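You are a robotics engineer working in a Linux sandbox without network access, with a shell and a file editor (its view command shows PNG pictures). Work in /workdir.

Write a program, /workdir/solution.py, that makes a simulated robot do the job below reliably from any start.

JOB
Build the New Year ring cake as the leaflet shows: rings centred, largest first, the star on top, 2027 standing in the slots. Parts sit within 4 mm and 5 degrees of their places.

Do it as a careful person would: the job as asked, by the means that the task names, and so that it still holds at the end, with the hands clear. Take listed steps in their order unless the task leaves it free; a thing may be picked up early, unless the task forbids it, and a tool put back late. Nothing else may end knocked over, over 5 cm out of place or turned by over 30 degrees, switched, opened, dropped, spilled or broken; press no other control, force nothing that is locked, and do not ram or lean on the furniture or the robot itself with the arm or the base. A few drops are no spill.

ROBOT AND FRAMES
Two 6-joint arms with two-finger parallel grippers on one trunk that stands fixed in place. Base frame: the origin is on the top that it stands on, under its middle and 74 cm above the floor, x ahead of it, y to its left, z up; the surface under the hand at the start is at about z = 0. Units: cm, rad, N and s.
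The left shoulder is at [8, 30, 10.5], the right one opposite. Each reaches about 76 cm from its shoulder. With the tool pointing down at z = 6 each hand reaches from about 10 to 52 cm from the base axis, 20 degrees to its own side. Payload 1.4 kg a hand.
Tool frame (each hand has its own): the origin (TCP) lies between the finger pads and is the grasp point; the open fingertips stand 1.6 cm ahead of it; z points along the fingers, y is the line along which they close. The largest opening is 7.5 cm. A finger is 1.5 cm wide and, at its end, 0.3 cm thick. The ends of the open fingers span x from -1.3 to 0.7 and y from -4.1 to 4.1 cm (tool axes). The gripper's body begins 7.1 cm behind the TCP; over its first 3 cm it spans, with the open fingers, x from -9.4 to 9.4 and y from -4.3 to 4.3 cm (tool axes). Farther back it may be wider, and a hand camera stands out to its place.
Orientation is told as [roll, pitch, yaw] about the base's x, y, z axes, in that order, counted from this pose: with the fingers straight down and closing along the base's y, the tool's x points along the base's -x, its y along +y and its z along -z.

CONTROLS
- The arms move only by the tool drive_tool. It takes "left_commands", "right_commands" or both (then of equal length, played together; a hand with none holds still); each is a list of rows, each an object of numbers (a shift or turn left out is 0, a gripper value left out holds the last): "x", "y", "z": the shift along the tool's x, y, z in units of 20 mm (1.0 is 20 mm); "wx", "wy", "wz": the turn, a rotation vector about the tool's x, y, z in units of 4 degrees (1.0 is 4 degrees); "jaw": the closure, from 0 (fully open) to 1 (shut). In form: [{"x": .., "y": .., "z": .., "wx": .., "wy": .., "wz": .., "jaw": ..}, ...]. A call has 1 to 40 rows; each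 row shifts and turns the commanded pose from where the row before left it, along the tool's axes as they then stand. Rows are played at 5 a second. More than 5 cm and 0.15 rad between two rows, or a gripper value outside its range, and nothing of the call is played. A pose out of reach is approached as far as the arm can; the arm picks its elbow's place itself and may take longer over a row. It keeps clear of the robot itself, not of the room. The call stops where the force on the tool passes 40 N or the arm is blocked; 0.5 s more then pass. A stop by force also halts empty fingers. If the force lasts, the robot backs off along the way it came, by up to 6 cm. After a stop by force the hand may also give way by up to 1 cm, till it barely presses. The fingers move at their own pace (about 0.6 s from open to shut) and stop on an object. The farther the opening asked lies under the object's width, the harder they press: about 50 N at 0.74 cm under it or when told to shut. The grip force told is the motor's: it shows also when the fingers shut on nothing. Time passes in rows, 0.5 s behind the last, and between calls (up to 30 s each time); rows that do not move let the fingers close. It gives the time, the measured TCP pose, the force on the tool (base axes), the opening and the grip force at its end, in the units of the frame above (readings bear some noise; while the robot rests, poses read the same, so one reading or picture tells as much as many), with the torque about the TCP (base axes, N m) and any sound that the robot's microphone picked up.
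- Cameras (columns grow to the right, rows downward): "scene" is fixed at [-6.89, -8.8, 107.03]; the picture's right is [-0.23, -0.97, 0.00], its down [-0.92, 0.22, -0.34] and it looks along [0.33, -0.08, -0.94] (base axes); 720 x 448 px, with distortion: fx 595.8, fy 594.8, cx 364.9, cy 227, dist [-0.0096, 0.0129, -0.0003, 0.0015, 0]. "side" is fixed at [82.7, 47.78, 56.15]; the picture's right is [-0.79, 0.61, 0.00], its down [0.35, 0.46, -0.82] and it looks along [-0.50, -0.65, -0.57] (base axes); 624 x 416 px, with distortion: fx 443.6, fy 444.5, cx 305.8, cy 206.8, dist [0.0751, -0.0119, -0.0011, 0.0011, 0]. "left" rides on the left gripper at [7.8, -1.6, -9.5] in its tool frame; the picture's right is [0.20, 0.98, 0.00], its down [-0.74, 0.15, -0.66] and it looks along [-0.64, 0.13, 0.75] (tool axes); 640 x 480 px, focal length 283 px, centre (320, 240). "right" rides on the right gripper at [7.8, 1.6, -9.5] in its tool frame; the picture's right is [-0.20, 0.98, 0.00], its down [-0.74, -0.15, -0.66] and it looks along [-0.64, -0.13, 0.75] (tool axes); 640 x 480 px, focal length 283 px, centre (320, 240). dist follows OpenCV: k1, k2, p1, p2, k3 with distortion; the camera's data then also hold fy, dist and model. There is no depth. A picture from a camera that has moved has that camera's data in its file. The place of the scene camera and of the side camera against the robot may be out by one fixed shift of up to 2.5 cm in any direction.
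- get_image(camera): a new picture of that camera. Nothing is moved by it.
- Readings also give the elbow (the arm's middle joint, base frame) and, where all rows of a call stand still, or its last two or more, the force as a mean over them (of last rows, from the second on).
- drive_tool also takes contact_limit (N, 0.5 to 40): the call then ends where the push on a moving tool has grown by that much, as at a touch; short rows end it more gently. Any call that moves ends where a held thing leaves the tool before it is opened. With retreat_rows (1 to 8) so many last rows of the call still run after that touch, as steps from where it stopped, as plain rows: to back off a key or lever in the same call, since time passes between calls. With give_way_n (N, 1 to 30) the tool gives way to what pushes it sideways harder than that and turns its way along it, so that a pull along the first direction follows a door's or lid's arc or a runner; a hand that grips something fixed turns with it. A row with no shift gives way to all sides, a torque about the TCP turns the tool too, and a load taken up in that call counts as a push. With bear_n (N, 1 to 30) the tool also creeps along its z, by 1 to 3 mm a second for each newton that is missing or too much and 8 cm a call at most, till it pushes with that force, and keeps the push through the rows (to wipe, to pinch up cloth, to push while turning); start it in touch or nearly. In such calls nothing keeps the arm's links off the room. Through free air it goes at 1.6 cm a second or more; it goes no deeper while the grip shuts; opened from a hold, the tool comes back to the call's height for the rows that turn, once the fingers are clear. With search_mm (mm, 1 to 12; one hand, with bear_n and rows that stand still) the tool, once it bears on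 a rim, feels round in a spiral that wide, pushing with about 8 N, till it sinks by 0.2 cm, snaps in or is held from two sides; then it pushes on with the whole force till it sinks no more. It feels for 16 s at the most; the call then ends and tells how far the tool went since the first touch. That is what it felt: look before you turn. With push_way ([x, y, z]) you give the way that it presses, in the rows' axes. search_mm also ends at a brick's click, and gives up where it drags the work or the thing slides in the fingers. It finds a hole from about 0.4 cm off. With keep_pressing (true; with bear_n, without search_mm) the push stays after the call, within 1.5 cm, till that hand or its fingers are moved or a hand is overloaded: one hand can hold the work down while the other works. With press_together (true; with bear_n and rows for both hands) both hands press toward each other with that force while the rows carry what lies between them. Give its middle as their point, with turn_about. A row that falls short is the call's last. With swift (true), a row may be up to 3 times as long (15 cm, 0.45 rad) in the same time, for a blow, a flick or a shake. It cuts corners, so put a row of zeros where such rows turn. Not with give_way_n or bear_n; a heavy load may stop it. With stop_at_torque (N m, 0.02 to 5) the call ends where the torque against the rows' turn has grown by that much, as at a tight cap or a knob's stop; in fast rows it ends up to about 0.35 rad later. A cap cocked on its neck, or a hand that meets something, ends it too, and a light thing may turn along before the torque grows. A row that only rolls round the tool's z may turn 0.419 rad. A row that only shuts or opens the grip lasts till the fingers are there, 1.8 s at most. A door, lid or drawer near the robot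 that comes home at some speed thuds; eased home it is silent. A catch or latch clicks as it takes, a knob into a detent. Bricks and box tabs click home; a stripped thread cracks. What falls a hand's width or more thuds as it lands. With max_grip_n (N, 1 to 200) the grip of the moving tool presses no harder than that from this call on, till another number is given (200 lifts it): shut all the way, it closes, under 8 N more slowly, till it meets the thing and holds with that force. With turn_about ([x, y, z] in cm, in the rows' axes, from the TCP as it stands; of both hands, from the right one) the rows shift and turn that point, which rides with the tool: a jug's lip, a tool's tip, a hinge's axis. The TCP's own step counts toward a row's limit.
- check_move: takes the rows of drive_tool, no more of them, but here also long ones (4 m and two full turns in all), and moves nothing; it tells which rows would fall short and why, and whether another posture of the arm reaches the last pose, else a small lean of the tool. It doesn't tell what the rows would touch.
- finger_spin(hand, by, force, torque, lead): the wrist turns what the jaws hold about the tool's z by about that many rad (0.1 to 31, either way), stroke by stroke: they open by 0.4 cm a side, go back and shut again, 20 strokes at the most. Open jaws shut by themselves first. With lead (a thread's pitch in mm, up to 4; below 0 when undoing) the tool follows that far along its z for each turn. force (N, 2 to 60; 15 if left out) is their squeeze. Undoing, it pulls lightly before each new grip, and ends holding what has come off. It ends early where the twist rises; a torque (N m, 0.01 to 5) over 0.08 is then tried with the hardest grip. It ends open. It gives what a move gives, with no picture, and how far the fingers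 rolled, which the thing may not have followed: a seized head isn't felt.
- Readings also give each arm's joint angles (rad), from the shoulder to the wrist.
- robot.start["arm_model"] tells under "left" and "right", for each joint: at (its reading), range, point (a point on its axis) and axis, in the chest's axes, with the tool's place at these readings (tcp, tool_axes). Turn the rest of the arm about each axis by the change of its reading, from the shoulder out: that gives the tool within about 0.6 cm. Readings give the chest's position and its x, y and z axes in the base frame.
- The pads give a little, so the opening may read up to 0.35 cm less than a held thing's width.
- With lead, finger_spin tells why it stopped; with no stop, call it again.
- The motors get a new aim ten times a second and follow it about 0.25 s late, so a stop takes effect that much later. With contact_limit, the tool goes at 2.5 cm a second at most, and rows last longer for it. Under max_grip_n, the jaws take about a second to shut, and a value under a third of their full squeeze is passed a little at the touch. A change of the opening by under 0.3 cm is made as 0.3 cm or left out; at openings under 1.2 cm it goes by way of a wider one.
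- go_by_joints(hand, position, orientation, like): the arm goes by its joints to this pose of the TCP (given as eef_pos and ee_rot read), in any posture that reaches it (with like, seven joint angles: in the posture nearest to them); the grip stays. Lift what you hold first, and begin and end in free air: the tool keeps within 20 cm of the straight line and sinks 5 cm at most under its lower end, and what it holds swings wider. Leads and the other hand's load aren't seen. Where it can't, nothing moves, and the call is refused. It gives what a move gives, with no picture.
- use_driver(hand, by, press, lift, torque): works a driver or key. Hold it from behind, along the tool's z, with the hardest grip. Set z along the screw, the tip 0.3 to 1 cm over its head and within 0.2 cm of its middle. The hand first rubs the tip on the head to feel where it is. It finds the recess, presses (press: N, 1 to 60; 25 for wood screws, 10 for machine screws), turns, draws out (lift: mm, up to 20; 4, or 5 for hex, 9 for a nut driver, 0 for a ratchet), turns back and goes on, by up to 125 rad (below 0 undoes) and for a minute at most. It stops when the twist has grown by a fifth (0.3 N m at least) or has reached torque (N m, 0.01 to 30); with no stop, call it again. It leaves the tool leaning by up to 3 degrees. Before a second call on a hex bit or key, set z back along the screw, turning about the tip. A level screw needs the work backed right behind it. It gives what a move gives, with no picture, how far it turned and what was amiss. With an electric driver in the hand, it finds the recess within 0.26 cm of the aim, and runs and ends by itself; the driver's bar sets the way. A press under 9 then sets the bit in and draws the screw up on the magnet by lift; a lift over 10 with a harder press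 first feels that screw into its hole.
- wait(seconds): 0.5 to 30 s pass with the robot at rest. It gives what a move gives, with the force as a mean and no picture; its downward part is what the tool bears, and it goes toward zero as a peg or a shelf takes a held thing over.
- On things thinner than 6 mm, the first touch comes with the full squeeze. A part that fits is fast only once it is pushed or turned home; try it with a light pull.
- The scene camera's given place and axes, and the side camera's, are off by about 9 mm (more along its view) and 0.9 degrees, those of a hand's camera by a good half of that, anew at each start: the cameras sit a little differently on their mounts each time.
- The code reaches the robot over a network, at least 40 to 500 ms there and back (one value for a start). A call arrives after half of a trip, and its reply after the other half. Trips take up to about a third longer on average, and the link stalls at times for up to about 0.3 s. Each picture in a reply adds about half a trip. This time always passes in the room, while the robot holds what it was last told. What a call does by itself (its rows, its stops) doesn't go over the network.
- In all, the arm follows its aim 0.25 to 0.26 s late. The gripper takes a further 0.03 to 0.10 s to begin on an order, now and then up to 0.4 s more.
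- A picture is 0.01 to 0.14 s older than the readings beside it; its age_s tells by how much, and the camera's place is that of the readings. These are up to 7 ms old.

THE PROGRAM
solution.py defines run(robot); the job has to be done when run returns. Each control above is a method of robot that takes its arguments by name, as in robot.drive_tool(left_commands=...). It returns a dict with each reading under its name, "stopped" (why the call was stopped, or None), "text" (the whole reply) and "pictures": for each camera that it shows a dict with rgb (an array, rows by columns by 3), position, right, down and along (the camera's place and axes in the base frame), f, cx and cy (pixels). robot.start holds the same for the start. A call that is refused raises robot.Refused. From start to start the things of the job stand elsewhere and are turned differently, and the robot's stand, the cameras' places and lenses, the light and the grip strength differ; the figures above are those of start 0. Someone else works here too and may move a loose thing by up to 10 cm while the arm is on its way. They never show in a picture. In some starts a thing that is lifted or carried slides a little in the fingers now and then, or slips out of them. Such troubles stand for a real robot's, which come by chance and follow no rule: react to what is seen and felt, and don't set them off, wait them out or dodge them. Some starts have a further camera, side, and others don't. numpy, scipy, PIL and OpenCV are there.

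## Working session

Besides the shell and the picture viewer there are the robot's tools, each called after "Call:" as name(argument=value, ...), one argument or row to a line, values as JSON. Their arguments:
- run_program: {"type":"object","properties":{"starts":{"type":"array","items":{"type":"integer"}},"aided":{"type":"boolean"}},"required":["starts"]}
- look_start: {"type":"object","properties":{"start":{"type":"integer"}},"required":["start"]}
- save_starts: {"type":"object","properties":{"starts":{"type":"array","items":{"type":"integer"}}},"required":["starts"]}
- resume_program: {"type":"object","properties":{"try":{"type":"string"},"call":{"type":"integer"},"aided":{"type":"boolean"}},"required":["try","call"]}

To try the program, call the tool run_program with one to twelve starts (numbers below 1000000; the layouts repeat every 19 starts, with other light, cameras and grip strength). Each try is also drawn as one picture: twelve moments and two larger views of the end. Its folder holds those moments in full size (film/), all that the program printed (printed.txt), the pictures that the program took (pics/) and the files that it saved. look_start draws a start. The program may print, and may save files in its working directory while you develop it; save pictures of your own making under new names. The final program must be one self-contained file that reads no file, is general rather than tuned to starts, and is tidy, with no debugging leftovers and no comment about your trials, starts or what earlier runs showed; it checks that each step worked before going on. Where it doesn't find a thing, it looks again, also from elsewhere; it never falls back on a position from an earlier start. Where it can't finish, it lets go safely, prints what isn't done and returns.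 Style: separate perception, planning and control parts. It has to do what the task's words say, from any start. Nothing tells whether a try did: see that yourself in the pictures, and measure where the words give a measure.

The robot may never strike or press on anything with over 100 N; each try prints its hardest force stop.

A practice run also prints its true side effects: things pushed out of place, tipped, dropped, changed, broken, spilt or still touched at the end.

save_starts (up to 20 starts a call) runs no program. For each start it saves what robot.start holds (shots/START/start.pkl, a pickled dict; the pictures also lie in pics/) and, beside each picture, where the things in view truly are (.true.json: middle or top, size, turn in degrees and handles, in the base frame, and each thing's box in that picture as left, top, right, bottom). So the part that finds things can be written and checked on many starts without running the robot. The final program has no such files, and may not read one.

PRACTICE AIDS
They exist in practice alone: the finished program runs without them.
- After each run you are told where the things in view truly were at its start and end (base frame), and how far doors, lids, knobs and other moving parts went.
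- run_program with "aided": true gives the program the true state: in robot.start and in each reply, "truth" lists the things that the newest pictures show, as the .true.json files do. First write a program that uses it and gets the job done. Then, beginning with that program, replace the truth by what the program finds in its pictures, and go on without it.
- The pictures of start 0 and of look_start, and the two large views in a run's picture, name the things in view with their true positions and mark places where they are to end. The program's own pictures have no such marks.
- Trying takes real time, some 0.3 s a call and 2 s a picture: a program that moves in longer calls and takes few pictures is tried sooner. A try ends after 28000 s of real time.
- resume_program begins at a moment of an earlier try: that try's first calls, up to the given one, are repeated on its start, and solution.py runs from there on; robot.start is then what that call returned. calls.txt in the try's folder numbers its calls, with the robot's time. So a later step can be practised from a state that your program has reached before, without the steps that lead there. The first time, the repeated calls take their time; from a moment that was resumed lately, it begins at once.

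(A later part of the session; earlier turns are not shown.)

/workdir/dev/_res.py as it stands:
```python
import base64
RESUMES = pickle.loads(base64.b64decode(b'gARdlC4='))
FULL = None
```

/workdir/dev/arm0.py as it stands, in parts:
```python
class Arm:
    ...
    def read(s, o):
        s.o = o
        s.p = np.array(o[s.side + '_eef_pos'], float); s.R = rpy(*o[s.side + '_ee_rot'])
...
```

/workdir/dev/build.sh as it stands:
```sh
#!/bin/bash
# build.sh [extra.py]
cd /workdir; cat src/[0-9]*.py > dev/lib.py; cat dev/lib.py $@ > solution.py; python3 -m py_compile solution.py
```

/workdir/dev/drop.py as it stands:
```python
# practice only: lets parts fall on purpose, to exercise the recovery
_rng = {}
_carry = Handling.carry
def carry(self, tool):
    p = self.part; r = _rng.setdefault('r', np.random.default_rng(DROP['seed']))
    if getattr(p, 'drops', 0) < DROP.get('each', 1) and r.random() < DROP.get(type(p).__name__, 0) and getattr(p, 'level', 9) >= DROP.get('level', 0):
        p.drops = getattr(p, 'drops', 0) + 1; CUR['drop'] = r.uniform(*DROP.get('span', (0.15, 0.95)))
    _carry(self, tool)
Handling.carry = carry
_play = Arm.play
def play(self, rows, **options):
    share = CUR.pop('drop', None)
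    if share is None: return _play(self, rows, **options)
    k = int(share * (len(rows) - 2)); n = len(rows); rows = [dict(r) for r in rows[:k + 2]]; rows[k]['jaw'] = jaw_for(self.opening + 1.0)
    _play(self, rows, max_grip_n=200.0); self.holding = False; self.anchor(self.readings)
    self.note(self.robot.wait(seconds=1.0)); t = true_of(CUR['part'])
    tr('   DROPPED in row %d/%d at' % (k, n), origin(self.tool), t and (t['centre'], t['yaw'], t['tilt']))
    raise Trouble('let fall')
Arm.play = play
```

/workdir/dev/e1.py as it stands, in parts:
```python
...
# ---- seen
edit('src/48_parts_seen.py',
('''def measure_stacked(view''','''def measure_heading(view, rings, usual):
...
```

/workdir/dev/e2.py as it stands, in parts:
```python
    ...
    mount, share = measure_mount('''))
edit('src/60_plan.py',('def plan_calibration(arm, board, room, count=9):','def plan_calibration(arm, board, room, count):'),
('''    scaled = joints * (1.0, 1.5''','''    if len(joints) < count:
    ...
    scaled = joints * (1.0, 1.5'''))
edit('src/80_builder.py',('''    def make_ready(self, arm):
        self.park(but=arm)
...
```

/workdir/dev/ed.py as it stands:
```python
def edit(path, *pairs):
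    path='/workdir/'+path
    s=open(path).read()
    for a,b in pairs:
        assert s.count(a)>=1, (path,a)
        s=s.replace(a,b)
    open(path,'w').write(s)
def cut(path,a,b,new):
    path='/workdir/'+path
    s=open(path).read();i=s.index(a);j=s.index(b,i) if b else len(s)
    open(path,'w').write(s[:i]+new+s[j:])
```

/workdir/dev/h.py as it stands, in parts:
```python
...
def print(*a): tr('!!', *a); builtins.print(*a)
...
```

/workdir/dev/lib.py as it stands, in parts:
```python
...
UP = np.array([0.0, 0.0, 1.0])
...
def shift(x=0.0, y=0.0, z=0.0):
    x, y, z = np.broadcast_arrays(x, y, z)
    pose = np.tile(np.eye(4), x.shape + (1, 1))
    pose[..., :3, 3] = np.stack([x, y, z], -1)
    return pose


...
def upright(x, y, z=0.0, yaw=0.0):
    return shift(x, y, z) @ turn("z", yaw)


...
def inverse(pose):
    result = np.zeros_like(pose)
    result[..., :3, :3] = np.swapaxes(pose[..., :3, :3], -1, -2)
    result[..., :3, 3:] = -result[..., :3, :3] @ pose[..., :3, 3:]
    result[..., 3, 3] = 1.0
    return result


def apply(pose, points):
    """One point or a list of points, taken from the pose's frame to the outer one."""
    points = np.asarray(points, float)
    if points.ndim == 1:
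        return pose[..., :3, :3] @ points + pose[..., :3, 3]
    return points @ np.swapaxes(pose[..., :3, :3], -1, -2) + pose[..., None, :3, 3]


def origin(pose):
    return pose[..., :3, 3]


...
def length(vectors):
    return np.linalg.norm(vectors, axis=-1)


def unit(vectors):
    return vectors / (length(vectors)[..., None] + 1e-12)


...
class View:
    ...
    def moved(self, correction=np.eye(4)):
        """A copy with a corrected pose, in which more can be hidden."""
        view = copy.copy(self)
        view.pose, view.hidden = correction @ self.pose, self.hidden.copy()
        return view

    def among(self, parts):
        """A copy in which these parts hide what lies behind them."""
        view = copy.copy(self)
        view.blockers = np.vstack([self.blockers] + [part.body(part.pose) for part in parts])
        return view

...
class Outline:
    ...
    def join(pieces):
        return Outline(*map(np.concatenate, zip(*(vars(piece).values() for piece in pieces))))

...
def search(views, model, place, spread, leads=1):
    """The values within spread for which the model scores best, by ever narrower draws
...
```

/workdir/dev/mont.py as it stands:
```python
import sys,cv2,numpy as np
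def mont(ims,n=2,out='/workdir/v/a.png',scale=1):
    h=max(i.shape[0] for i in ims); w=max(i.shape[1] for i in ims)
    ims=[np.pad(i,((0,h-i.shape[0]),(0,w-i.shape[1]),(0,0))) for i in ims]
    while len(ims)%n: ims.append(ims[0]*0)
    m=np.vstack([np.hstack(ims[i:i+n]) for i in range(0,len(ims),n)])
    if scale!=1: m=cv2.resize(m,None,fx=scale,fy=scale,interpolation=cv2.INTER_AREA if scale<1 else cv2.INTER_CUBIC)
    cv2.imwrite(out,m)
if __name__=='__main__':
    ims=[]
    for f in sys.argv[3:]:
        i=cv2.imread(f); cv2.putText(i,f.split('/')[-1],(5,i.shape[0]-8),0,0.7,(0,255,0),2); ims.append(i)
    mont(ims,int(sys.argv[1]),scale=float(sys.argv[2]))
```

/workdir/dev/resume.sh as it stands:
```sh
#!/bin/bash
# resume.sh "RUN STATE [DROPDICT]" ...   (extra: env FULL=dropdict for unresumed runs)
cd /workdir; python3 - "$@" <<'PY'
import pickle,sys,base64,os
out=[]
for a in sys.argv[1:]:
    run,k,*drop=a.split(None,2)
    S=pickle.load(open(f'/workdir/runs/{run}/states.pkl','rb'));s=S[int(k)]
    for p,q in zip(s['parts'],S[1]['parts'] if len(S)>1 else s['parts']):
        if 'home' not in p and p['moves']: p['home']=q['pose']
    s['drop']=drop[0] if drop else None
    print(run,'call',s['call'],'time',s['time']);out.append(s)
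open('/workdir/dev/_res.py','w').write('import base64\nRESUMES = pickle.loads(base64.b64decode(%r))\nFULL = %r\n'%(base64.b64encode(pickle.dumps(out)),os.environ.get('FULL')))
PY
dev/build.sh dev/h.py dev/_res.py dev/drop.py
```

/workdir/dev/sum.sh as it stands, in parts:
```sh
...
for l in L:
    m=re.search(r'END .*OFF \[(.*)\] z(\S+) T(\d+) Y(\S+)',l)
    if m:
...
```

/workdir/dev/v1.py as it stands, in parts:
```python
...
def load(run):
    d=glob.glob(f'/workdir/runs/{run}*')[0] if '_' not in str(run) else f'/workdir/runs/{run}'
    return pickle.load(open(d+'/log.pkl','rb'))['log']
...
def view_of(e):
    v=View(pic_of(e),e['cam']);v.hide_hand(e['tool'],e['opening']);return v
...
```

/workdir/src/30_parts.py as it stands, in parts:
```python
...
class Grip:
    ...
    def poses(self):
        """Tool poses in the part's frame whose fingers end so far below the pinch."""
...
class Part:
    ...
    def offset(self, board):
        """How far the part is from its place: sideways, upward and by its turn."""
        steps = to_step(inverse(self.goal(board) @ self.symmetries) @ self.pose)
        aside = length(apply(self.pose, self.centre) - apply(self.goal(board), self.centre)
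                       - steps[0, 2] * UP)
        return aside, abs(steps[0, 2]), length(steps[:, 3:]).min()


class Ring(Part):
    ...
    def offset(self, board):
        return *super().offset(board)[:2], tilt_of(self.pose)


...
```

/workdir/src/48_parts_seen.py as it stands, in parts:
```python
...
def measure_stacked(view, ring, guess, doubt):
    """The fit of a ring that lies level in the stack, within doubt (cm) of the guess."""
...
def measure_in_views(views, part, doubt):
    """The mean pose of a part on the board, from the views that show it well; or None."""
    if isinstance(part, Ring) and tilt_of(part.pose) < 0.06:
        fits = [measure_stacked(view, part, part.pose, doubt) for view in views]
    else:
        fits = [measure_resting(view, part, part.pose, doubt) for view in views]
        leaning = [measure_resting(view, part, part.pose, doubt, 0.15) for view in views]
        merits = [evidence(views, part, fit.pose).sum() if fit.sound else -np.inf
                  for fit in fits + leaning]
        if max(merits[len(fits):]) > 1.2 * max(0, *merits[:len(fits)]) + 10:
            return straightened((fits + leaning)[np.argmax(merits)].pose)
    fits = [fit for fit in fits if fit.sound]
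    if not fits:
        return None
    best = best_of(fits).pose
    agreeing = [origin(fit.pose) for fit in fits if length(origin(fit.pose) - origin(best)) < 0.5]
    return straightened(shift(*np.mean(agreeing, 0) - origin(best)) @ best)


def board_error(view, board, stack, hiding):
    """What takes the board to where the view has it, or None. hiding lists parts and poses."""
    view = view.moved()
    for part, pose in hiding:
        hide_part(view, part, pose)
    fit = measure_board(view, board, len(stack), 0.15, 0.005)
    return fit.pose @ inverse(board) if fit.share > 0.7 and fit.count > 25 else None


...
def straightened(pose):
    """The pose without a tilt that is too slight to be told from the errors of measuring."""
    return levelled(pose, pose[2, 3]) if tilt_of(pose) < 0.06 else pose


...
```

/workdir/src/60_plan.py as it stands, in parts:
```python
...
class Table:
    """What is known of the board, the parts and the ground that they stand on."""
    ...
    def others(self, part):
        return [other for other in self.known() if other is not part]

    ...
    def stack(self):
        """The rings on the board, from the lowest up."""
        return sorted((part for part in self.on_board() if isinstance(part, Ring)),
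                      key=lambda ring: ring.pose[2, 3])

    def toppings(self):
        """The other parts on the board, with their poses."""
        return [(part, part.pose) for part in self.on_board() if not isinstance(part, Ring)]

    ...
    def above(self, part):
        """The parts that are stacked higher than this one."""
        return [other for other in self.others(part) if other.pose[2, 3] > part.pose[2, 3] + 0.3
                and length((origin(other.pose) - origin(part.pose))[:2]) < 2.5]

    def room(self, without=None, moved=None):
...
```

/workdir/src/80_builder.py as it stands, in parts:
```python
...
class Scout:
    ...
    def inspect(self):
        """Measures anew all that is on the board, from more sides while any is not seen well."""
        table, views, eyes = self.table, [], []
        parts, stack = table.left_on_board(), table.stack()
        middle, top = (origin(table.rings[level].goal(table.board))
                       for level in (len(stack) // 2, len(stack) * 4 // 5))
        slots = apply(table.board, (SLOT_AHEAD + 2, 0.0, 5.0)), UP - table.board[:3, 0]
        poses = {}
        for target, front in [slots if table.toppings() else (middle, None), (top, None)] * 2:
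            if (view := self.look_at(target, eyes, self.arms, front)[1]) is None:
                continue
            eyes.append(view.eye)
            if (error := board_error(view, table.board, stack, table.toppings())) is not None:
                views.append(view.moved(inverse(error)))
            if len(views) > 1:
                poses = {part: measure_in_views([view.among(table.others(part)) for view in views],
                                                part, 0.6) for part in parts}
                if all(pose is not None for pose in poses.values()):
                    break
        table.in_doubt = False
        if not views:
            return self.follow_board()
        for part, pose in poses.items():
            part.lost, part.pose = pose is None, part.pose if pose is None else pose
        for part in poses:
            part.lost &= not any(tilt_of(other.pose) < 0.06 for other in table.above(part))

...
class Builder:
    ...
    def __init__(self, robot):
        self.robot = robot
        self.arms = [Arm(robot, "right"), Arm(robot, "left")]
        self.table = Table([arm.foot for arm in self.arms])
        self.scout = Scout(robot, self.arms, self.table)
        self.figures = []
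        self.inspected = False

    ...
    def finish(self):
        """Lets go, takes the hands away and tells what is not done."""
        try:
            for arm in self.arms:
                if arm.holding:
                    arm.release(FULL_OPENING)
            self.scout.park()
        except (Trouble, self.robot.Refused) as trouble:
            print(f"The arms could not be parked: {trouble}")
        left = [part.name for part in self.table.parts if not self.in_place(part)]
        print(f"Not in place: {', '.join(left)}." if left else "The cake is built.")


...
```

```bash
cd /workdir; python3 - <<'E'
import sys; sys.path.insert(0,'dev')
from ed import edit
edit('src/60_plan.py',
('''        return [other for other in self.others(part) if other.pose[2, 3] > part.pose[2, 3] + 0.3
                and length((origin(other.pose) - origin(part.pose))[:2]) < 2.5]
''','''        ways = {other: apply(other.pose, other.centre) - apply(part.pose, part.centre)
                for other in self.others(part)}
        return [other for other, way in ways.items() if way[2] > 0.6 and length(way[:2]) < 2.5]
'''))
import glob,re,numpy as np
R=[]
for f in sorted(glob.glob('runs/04[7-9]*/trace.txt')):
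    L=open(f).read().split('\n')
    if not any('The cake is built' in l for l in L): continue
    I=[l for l in L if 'inspected' in l][-1].split()[3:]
    E=[np.hypot(*map(float,re.search(r'OFF \[(.*)\]',l)[1].split())) for l in L if ' END ' in l]
    print(f[5:18],' '.join('%2.0f/%-2.0f'%(100*float(i.split(':')[1]),100*e) for i,e in zip(I,E)))
E
```

```text
049_start210/ 11/10 13/20 21/16  3/12  3/7   9/3   4/3  15/10 18/13 15/3  14/13 18/6  16/11  9/8  16/13
049_start211/ 17/14 23/26 13/11 15/12 12/11 14/16  8/6   8/11 33/24 26/12 14/19 12/23 19/1   4/13 13/14
049_start215/ 18/14  6/10 15/14 21/10 11/10  8/0  22/22 26/14 23/10 21/10  4/10  0/5   8/10  8/9  17/9 
049_start220/ 13/22 28/20  4/10 29/10 36/14  6/14 22/30 38/0   9/20 26/0   9/10  7/13 12/5   5/5   3/5 
049_start222/ 33/32 11/20 28/14 16/14 15/10  9/10 11/0  25/10 30/10 37/22 13/14  5/9  13/5   3/5  15/9 
049_start223/  8/4   6/4  17/12  7/12 33/19 22/14  7/4   5/4  12/11 14/4  15/4   5/10  8/1  18/13 26/13
049_start226/ 12/11 18/21 42/35 13/11 21/4  35/17 11/11 18/4   8/20 21/12 32/12  4/3  10/9   3/2  21/6 
```

```bash
cd /workdir/dev; ./build.sh; cat > x1.py <<'E'
from v1 import *
import multiprocessing as mp, re
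RUNS=['049_start210','049_start211','049_start215','049_start220','049_start222','049_start223','049_start226']
def scene(run):
    L=load(run);tr=open(glob.glob(f'/workdir/runs/{run}/trace.txt')[0]).read()
    last=int(re.findall(r'inspected #(\d+)',tr)[-1]);idx=[last]
    while L[idx[0]-1]['tag']=='look_at' and len(idx)<4: idx.insert(0,idx[0]-1)
    e=L[last];t=Table([shift(6,30),shift(6,-30)]);t.board=e['board']
    for p,q in zip(t.parts,e['poses']): p.pose=q;p.lost=False
    T=e['truth'];B=T['slate cake board'];tb=upright(*B['centre'][:2],0,np.radians(B['yaw']+90))
    true=[apply(t.board@inverse(tb),T['almond ring%.1f'%(2*r.radius)]['centre']) for r in t.rings]
    views=[]
    for i in idx:
        v=view_of(L[i]);er=board_error(v,t.board,t.stack(),t.toppings())
        if er is not None: views.append(v.moved(inverse(er)))
    return t,views,true,idx
def job(run):
    t,views,true,idx=scene(run);out=[run+str(idx)]
    out.append('  prior  '+' '.join('%9.0f   '%(100*length((origin(r.pose)-c)[:2])) for r,c in zip(t.rings,true))+' z%.1f'%true[-1][2])
    for v in views:
        a=(v.eye-origin(t.rings[5].pose));d=unit(a*(1,1,0));n=np.cross(UP,d);s=''
        for r,c in zip(t.rings,true):
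            f=measure_stacked(v.among(t.others(r)),r,r.pose,.6);e=origin(f.pose)-c
            s+='%3.0f %3.0f %2d/%-3d'%(100*e@d,100*e@n,min(99,100*f.share),f.count)
        out.append('%4.0f %2.0f %s'%(np.degrees(np.arctan2(d[1],d[0])),np.degrees(np.arccos(unit(a)[2])),s))
    return '\n'.join(out)
if __name__=='__main__':
    for s in mp.Pool(2).imap(job,RUNS): print(s,flush=True)
E
OMP_NUM_THREADS=1 python3 x1.py
```

```text
049_start210[171, 172, 173, 174]
  prior          8           11            2            5            5            1            7            6            8            7    z14.5
 178 66   4  -2 69/83  10  -4 73/96   8  -1 64/92  13  -7 68/85   7  -8 65/77  15 -22 62/61  10   1 69/47  13  -6 59/39  19  12 73/33  16  -4 65/21 
-143 32  -2   7 82/84  -2   3 70/68   2   5 66/70   0  -3 63/64  -4   4 68/65   2   7 70/63  -1   8 64/52  -5   5 69/53  10   7 66/45  22  -7 46/45 
 172 79   6  -1 65/67  12  -5 70/58  16  -7 71/97  14 -10 72/98  11  -8 69/94   3   1 75/96   3  -2 74/64   6 -10 80/48  20 -17 90/37  -2  31 74/23 
 126 35   1  -4 81/52   7  -8 66/52   2  -2 69/62  11  -2 76/80   7  -5 79/75   4  -2 71/62   3  -8 77/62   9  -9 68/55   8  -3 66/56   9  -8 58/54 
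049_start211[270, 271]
  prior          3            6            3            4            2            9           11           12           17           10    z14.5
 174 69   5  -5 62/62   7  -2 70/94   7   2 61/77   9   4 66/75   7   2 64/72  16  -3 63/74  17  -8 68/81  23  -1 67/67  17   0 66/61  16  -4 76/67 
 127 31  -1  -1 75/78   3  -0 67/70  -1  -4 72/72  -1  -3 70/71   1  -7 70/67   4  -2 72/67   5  -5 63/53   4   1 73/56   2  -4 57/42   1  -3 50/47 
049_start215[169, 170]
  prior          4            8           10            3            9            9           10            9            7           10    z14.5
 180 66   7  -3 68/84  12  -5 58/84  18 -10 56/79  16 -18 61/83  27 -42 52/61  24 -28 54/58  23  -2 61/55  32 -25 64/61  26 -36 68/45  31  -2 72/39 
 157 27   1  -1 85/100  5  -4 70/77  -2   0 65/71  -3  -2 65/67  -0  -2 69/68   8  -1 64/58   6   0 69/59   7  -1 74/58   6  -6 77/52  35   6 50/46 
049_start220[219, 220]
  prior          8            6            5           10            6            9            8            3            6           21    z14.5
-179 67   9  -5 65/64   6 -10 64/98  10   2 63/84  29 -16 57/78  21 -25 66/77  27 -26 63/65  32 -30 60/60  29 -24 69/64  23 -11 58/40  25  -3 79/50 
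 146 26   8 -11 45/52   3  -6 50/57   1   2 61/62   2   3 48/49   5  -2 54/52   2  -5 65/58   5  -1 73/61  12  -1 44/34   4   1 67/46  30  32 37/33 
049_start222[250, 251]
  prior          2            6            6            5            5            7            4            8            4            7    z14.5
-179 69   7  -2 60/62  14   2 57/83 -17 -31 52/76  23 -19 57/74  25 -15 66/70  24 -18 70/61  18 -10 64/53  29 -15 72/54  27  -4 78/50  15  -7 83/46 
-155 30  -2   2 78/78   6   2 57/60 -12   8 55/53   4  -5 50/46   4   4 61/58   1   0 59/54  -2  -3 55/45   8  -3 61/47   4  -2 45/30  29  26 43/40 
049_start223[190, 191]
  prior          5            1            8            5           13            8            6            9            2            3    z14.5
 179 67   2  -5 71/78   6  -3 65/97  -0  -0 66/91   7  -5 62/82 -31  -7 72/75 -47 -26 52/64   5   0 66/71   9  -2 74/78  12  -4 72/58  12  -3 84/63 
 145 27  -3  -4 85/101 -2  -2 66/72 -10  -7 69/78   2  -4 71/77 -10  -5 71/68 -18  -7 77/67  -5  -9 74/61  -8  -6 73/55   1  -9 71/49  -0  -3 50/42 
049_start226[239, 240]
  prior          6            3            5            4           13           16           12           11           14           40    z14.5
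-179 69   0  -7 65/69   9   3 75/107  6  -6 61/83   5  -4 66/86  21 -21 68/81  19 -29 66/66  16  -6 67/66  18 -21 71/65  25  -4 76/59  32  -3 75/63 
 158 27  -3  -3 84/92  -1  -2 77/73  -6  -8 72/70  -4  -6 67/73   2  -6 63/64  -1  -1 58/53   3  -8 76/63   0  -2 64/50   4   2 71/52  29   7 58/50 
```

```bash
cd /workdir; python3 - <<'E'
import sys; sys.path.insert(0,'dev')
from ed import edit,cut
edit('src/48_parts_seen.py',
('''    """The mean pose of a part on the board, from the views that show it well; or None."""''',
 '''    """The mean pose of a part on the board, from the views that show it well; or None.
    Steep views count most, and the part's former place counts too if it agrees with them."""'''))
cut('src/48_parts_seen.py','    fits = [fit for fit in fits if fit.sound]\n','\n\ndef board_error',
'''    weights = [fit.sound * unit(view.eye - origin(fit.pose))[2] ** 4
               for fit, view in zip(fits, views)]
    if not any(weights):
        return None
    best = fits[np.argmax([fit.support * weight for fit, weight in zip(fits, weights)])].pose
    ways = origin(np.array([part.pose] + [fit.pose for fit in fits])) - origin(best)
    weights = np.r_[0.12, weights] * (length(ways) < 0.5)
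    return straightened(shift(*np.average(ways, 0, weights)) @ best)
''')
edit('src/80_builder.py',
('''        """Measures anew all that is on the board, from more sides while any is not seen well."""''',
 '''        """Measures anew all that is on the board; from more sides if any is not as it was."""'''),
('''                if all(pose is not None for pose in poses.values()):
''','''                if all(pose is not None and length(origin(pose) - origin(part.pose)) < 0.25
                       for part, pose in poses.items()):
'''))
E
cd dev; ./build.sh; cat > x2.py <<'E'
from x1 import *
def job(run):
    t,views,true,idx=scene(run);s=run
    for r,c in zip(t.rings,true):
        p=measure_in_views([v.among(t.others(r)) for v in views],r,.6);s+='  --' if p is None else ' %3.0f'%(100*length((origin(p)-c)[:2]))
    for r in t.parts[10:]:
        p=measure_in_views([v.among(t.others(r)) for v in views],r,.6);o=r.offset(t.board)[0]
        if p is not None: r.pose=p
        s+=' | %.0f>%s'%(100*o,'--' if p is None else '%.0f'%(100*r.offset(t.board)[0]))
    return s
if __name__=='__main__':
    for s in mp.Pool(2).imap(job,RUNS): print(s,flush=True)
E
OMP_NUM_THREADS=1 python3 x2.py; grep -n "def best_of" -A4 ../src/40_view.py; grep -n "support" ../src/40_view.py
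```

```text
049_start210   4   5   1   7   5   1   5   6   5   8 | 12>13 | 13>17 | 8>12 | 5>8 | 15>13
049_start211   1   4   2   1   5   5   8   6   4  10 | 11>13 | 11>12 | 15>18 | 4>4 | 10>11
049_start215   1   8   1   2   1   8   7   8   9  10 | 5>7 | 1003>1002 | 1>4 | 997>1005 | 3>14
049_start220   8   8   3   8  11   7   6   5   4  20 | 10>6 | 7>6 | 12>10 | 9>6 | 9>4
049_start222   2   6  14  11   5   2   3   9   4   6 | 19>13 | 3>3 | 11>11 | 3>4 | 3>12
049_start223   4   2  11   5  12  17   9   9   8   3 | 10>13 | 6>4 | 2>5 | 15>20 | 7>21
049_start226   5   1   9   6   8   3   8   4   6  32 | 8>10 | 1005>1008 | 11>12 | 1002>1006 | 20>19
306:def best_of(fits):
307-    return max(fits, key=lambda fit: fit.support)
308-
309-
310-def mean_shown(view, pixels, values):
212:    support: float = 0.0
307:    return max(fits, key=lambda fit: fit.support)
```

```bash
cd /workdir; grep -n "def fit_outline" -A42 src/40_view.py | tail -22; dev/resume.sh
```

```text
272-            error, slope = errors[0], (errors[0] - errors[1:]) / 1e-4
273-            weighted = slope * found / (1 + (error / scale) ** 2) / (2 * scale) ** 2
274-            information = weighted @ slope.T + stiffness
275-            values = values + np.linalg.solve(information, weighted @ error - stiffness @ values)
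276-    agreeing = found & (np.abs(error) < 2 * model.roughness)
277-    closeness = found / (1 + (error / model.roughness / 1.5) ** 2)
278-    return Fit(place(values), values, np.linalg.inv(information), agreeing.sum(), agreeing.mean(),
279-               closeness.sum() * closeness.mean())
280-
281-
282-def joint_score(views, model, poses, **options):
283-    """How well the views together show the model, at poses that are much like the first."""
284-    def score(view):
285-        outline = model.outline(apply(np.linalg.inv(poses[0]), view.eye))
286-        outline = outline[view.unblocked(apply(poses[0], outline.points))].thinned(130)
287-        return model.score(view, outline, poses, **options)
288-
289-    return sum(map(score, views))
290-
291-
292-def search(views, model, place, spread, leads=1):
293-    """The values within spread for which the model scores best, by ever narrower draws
```

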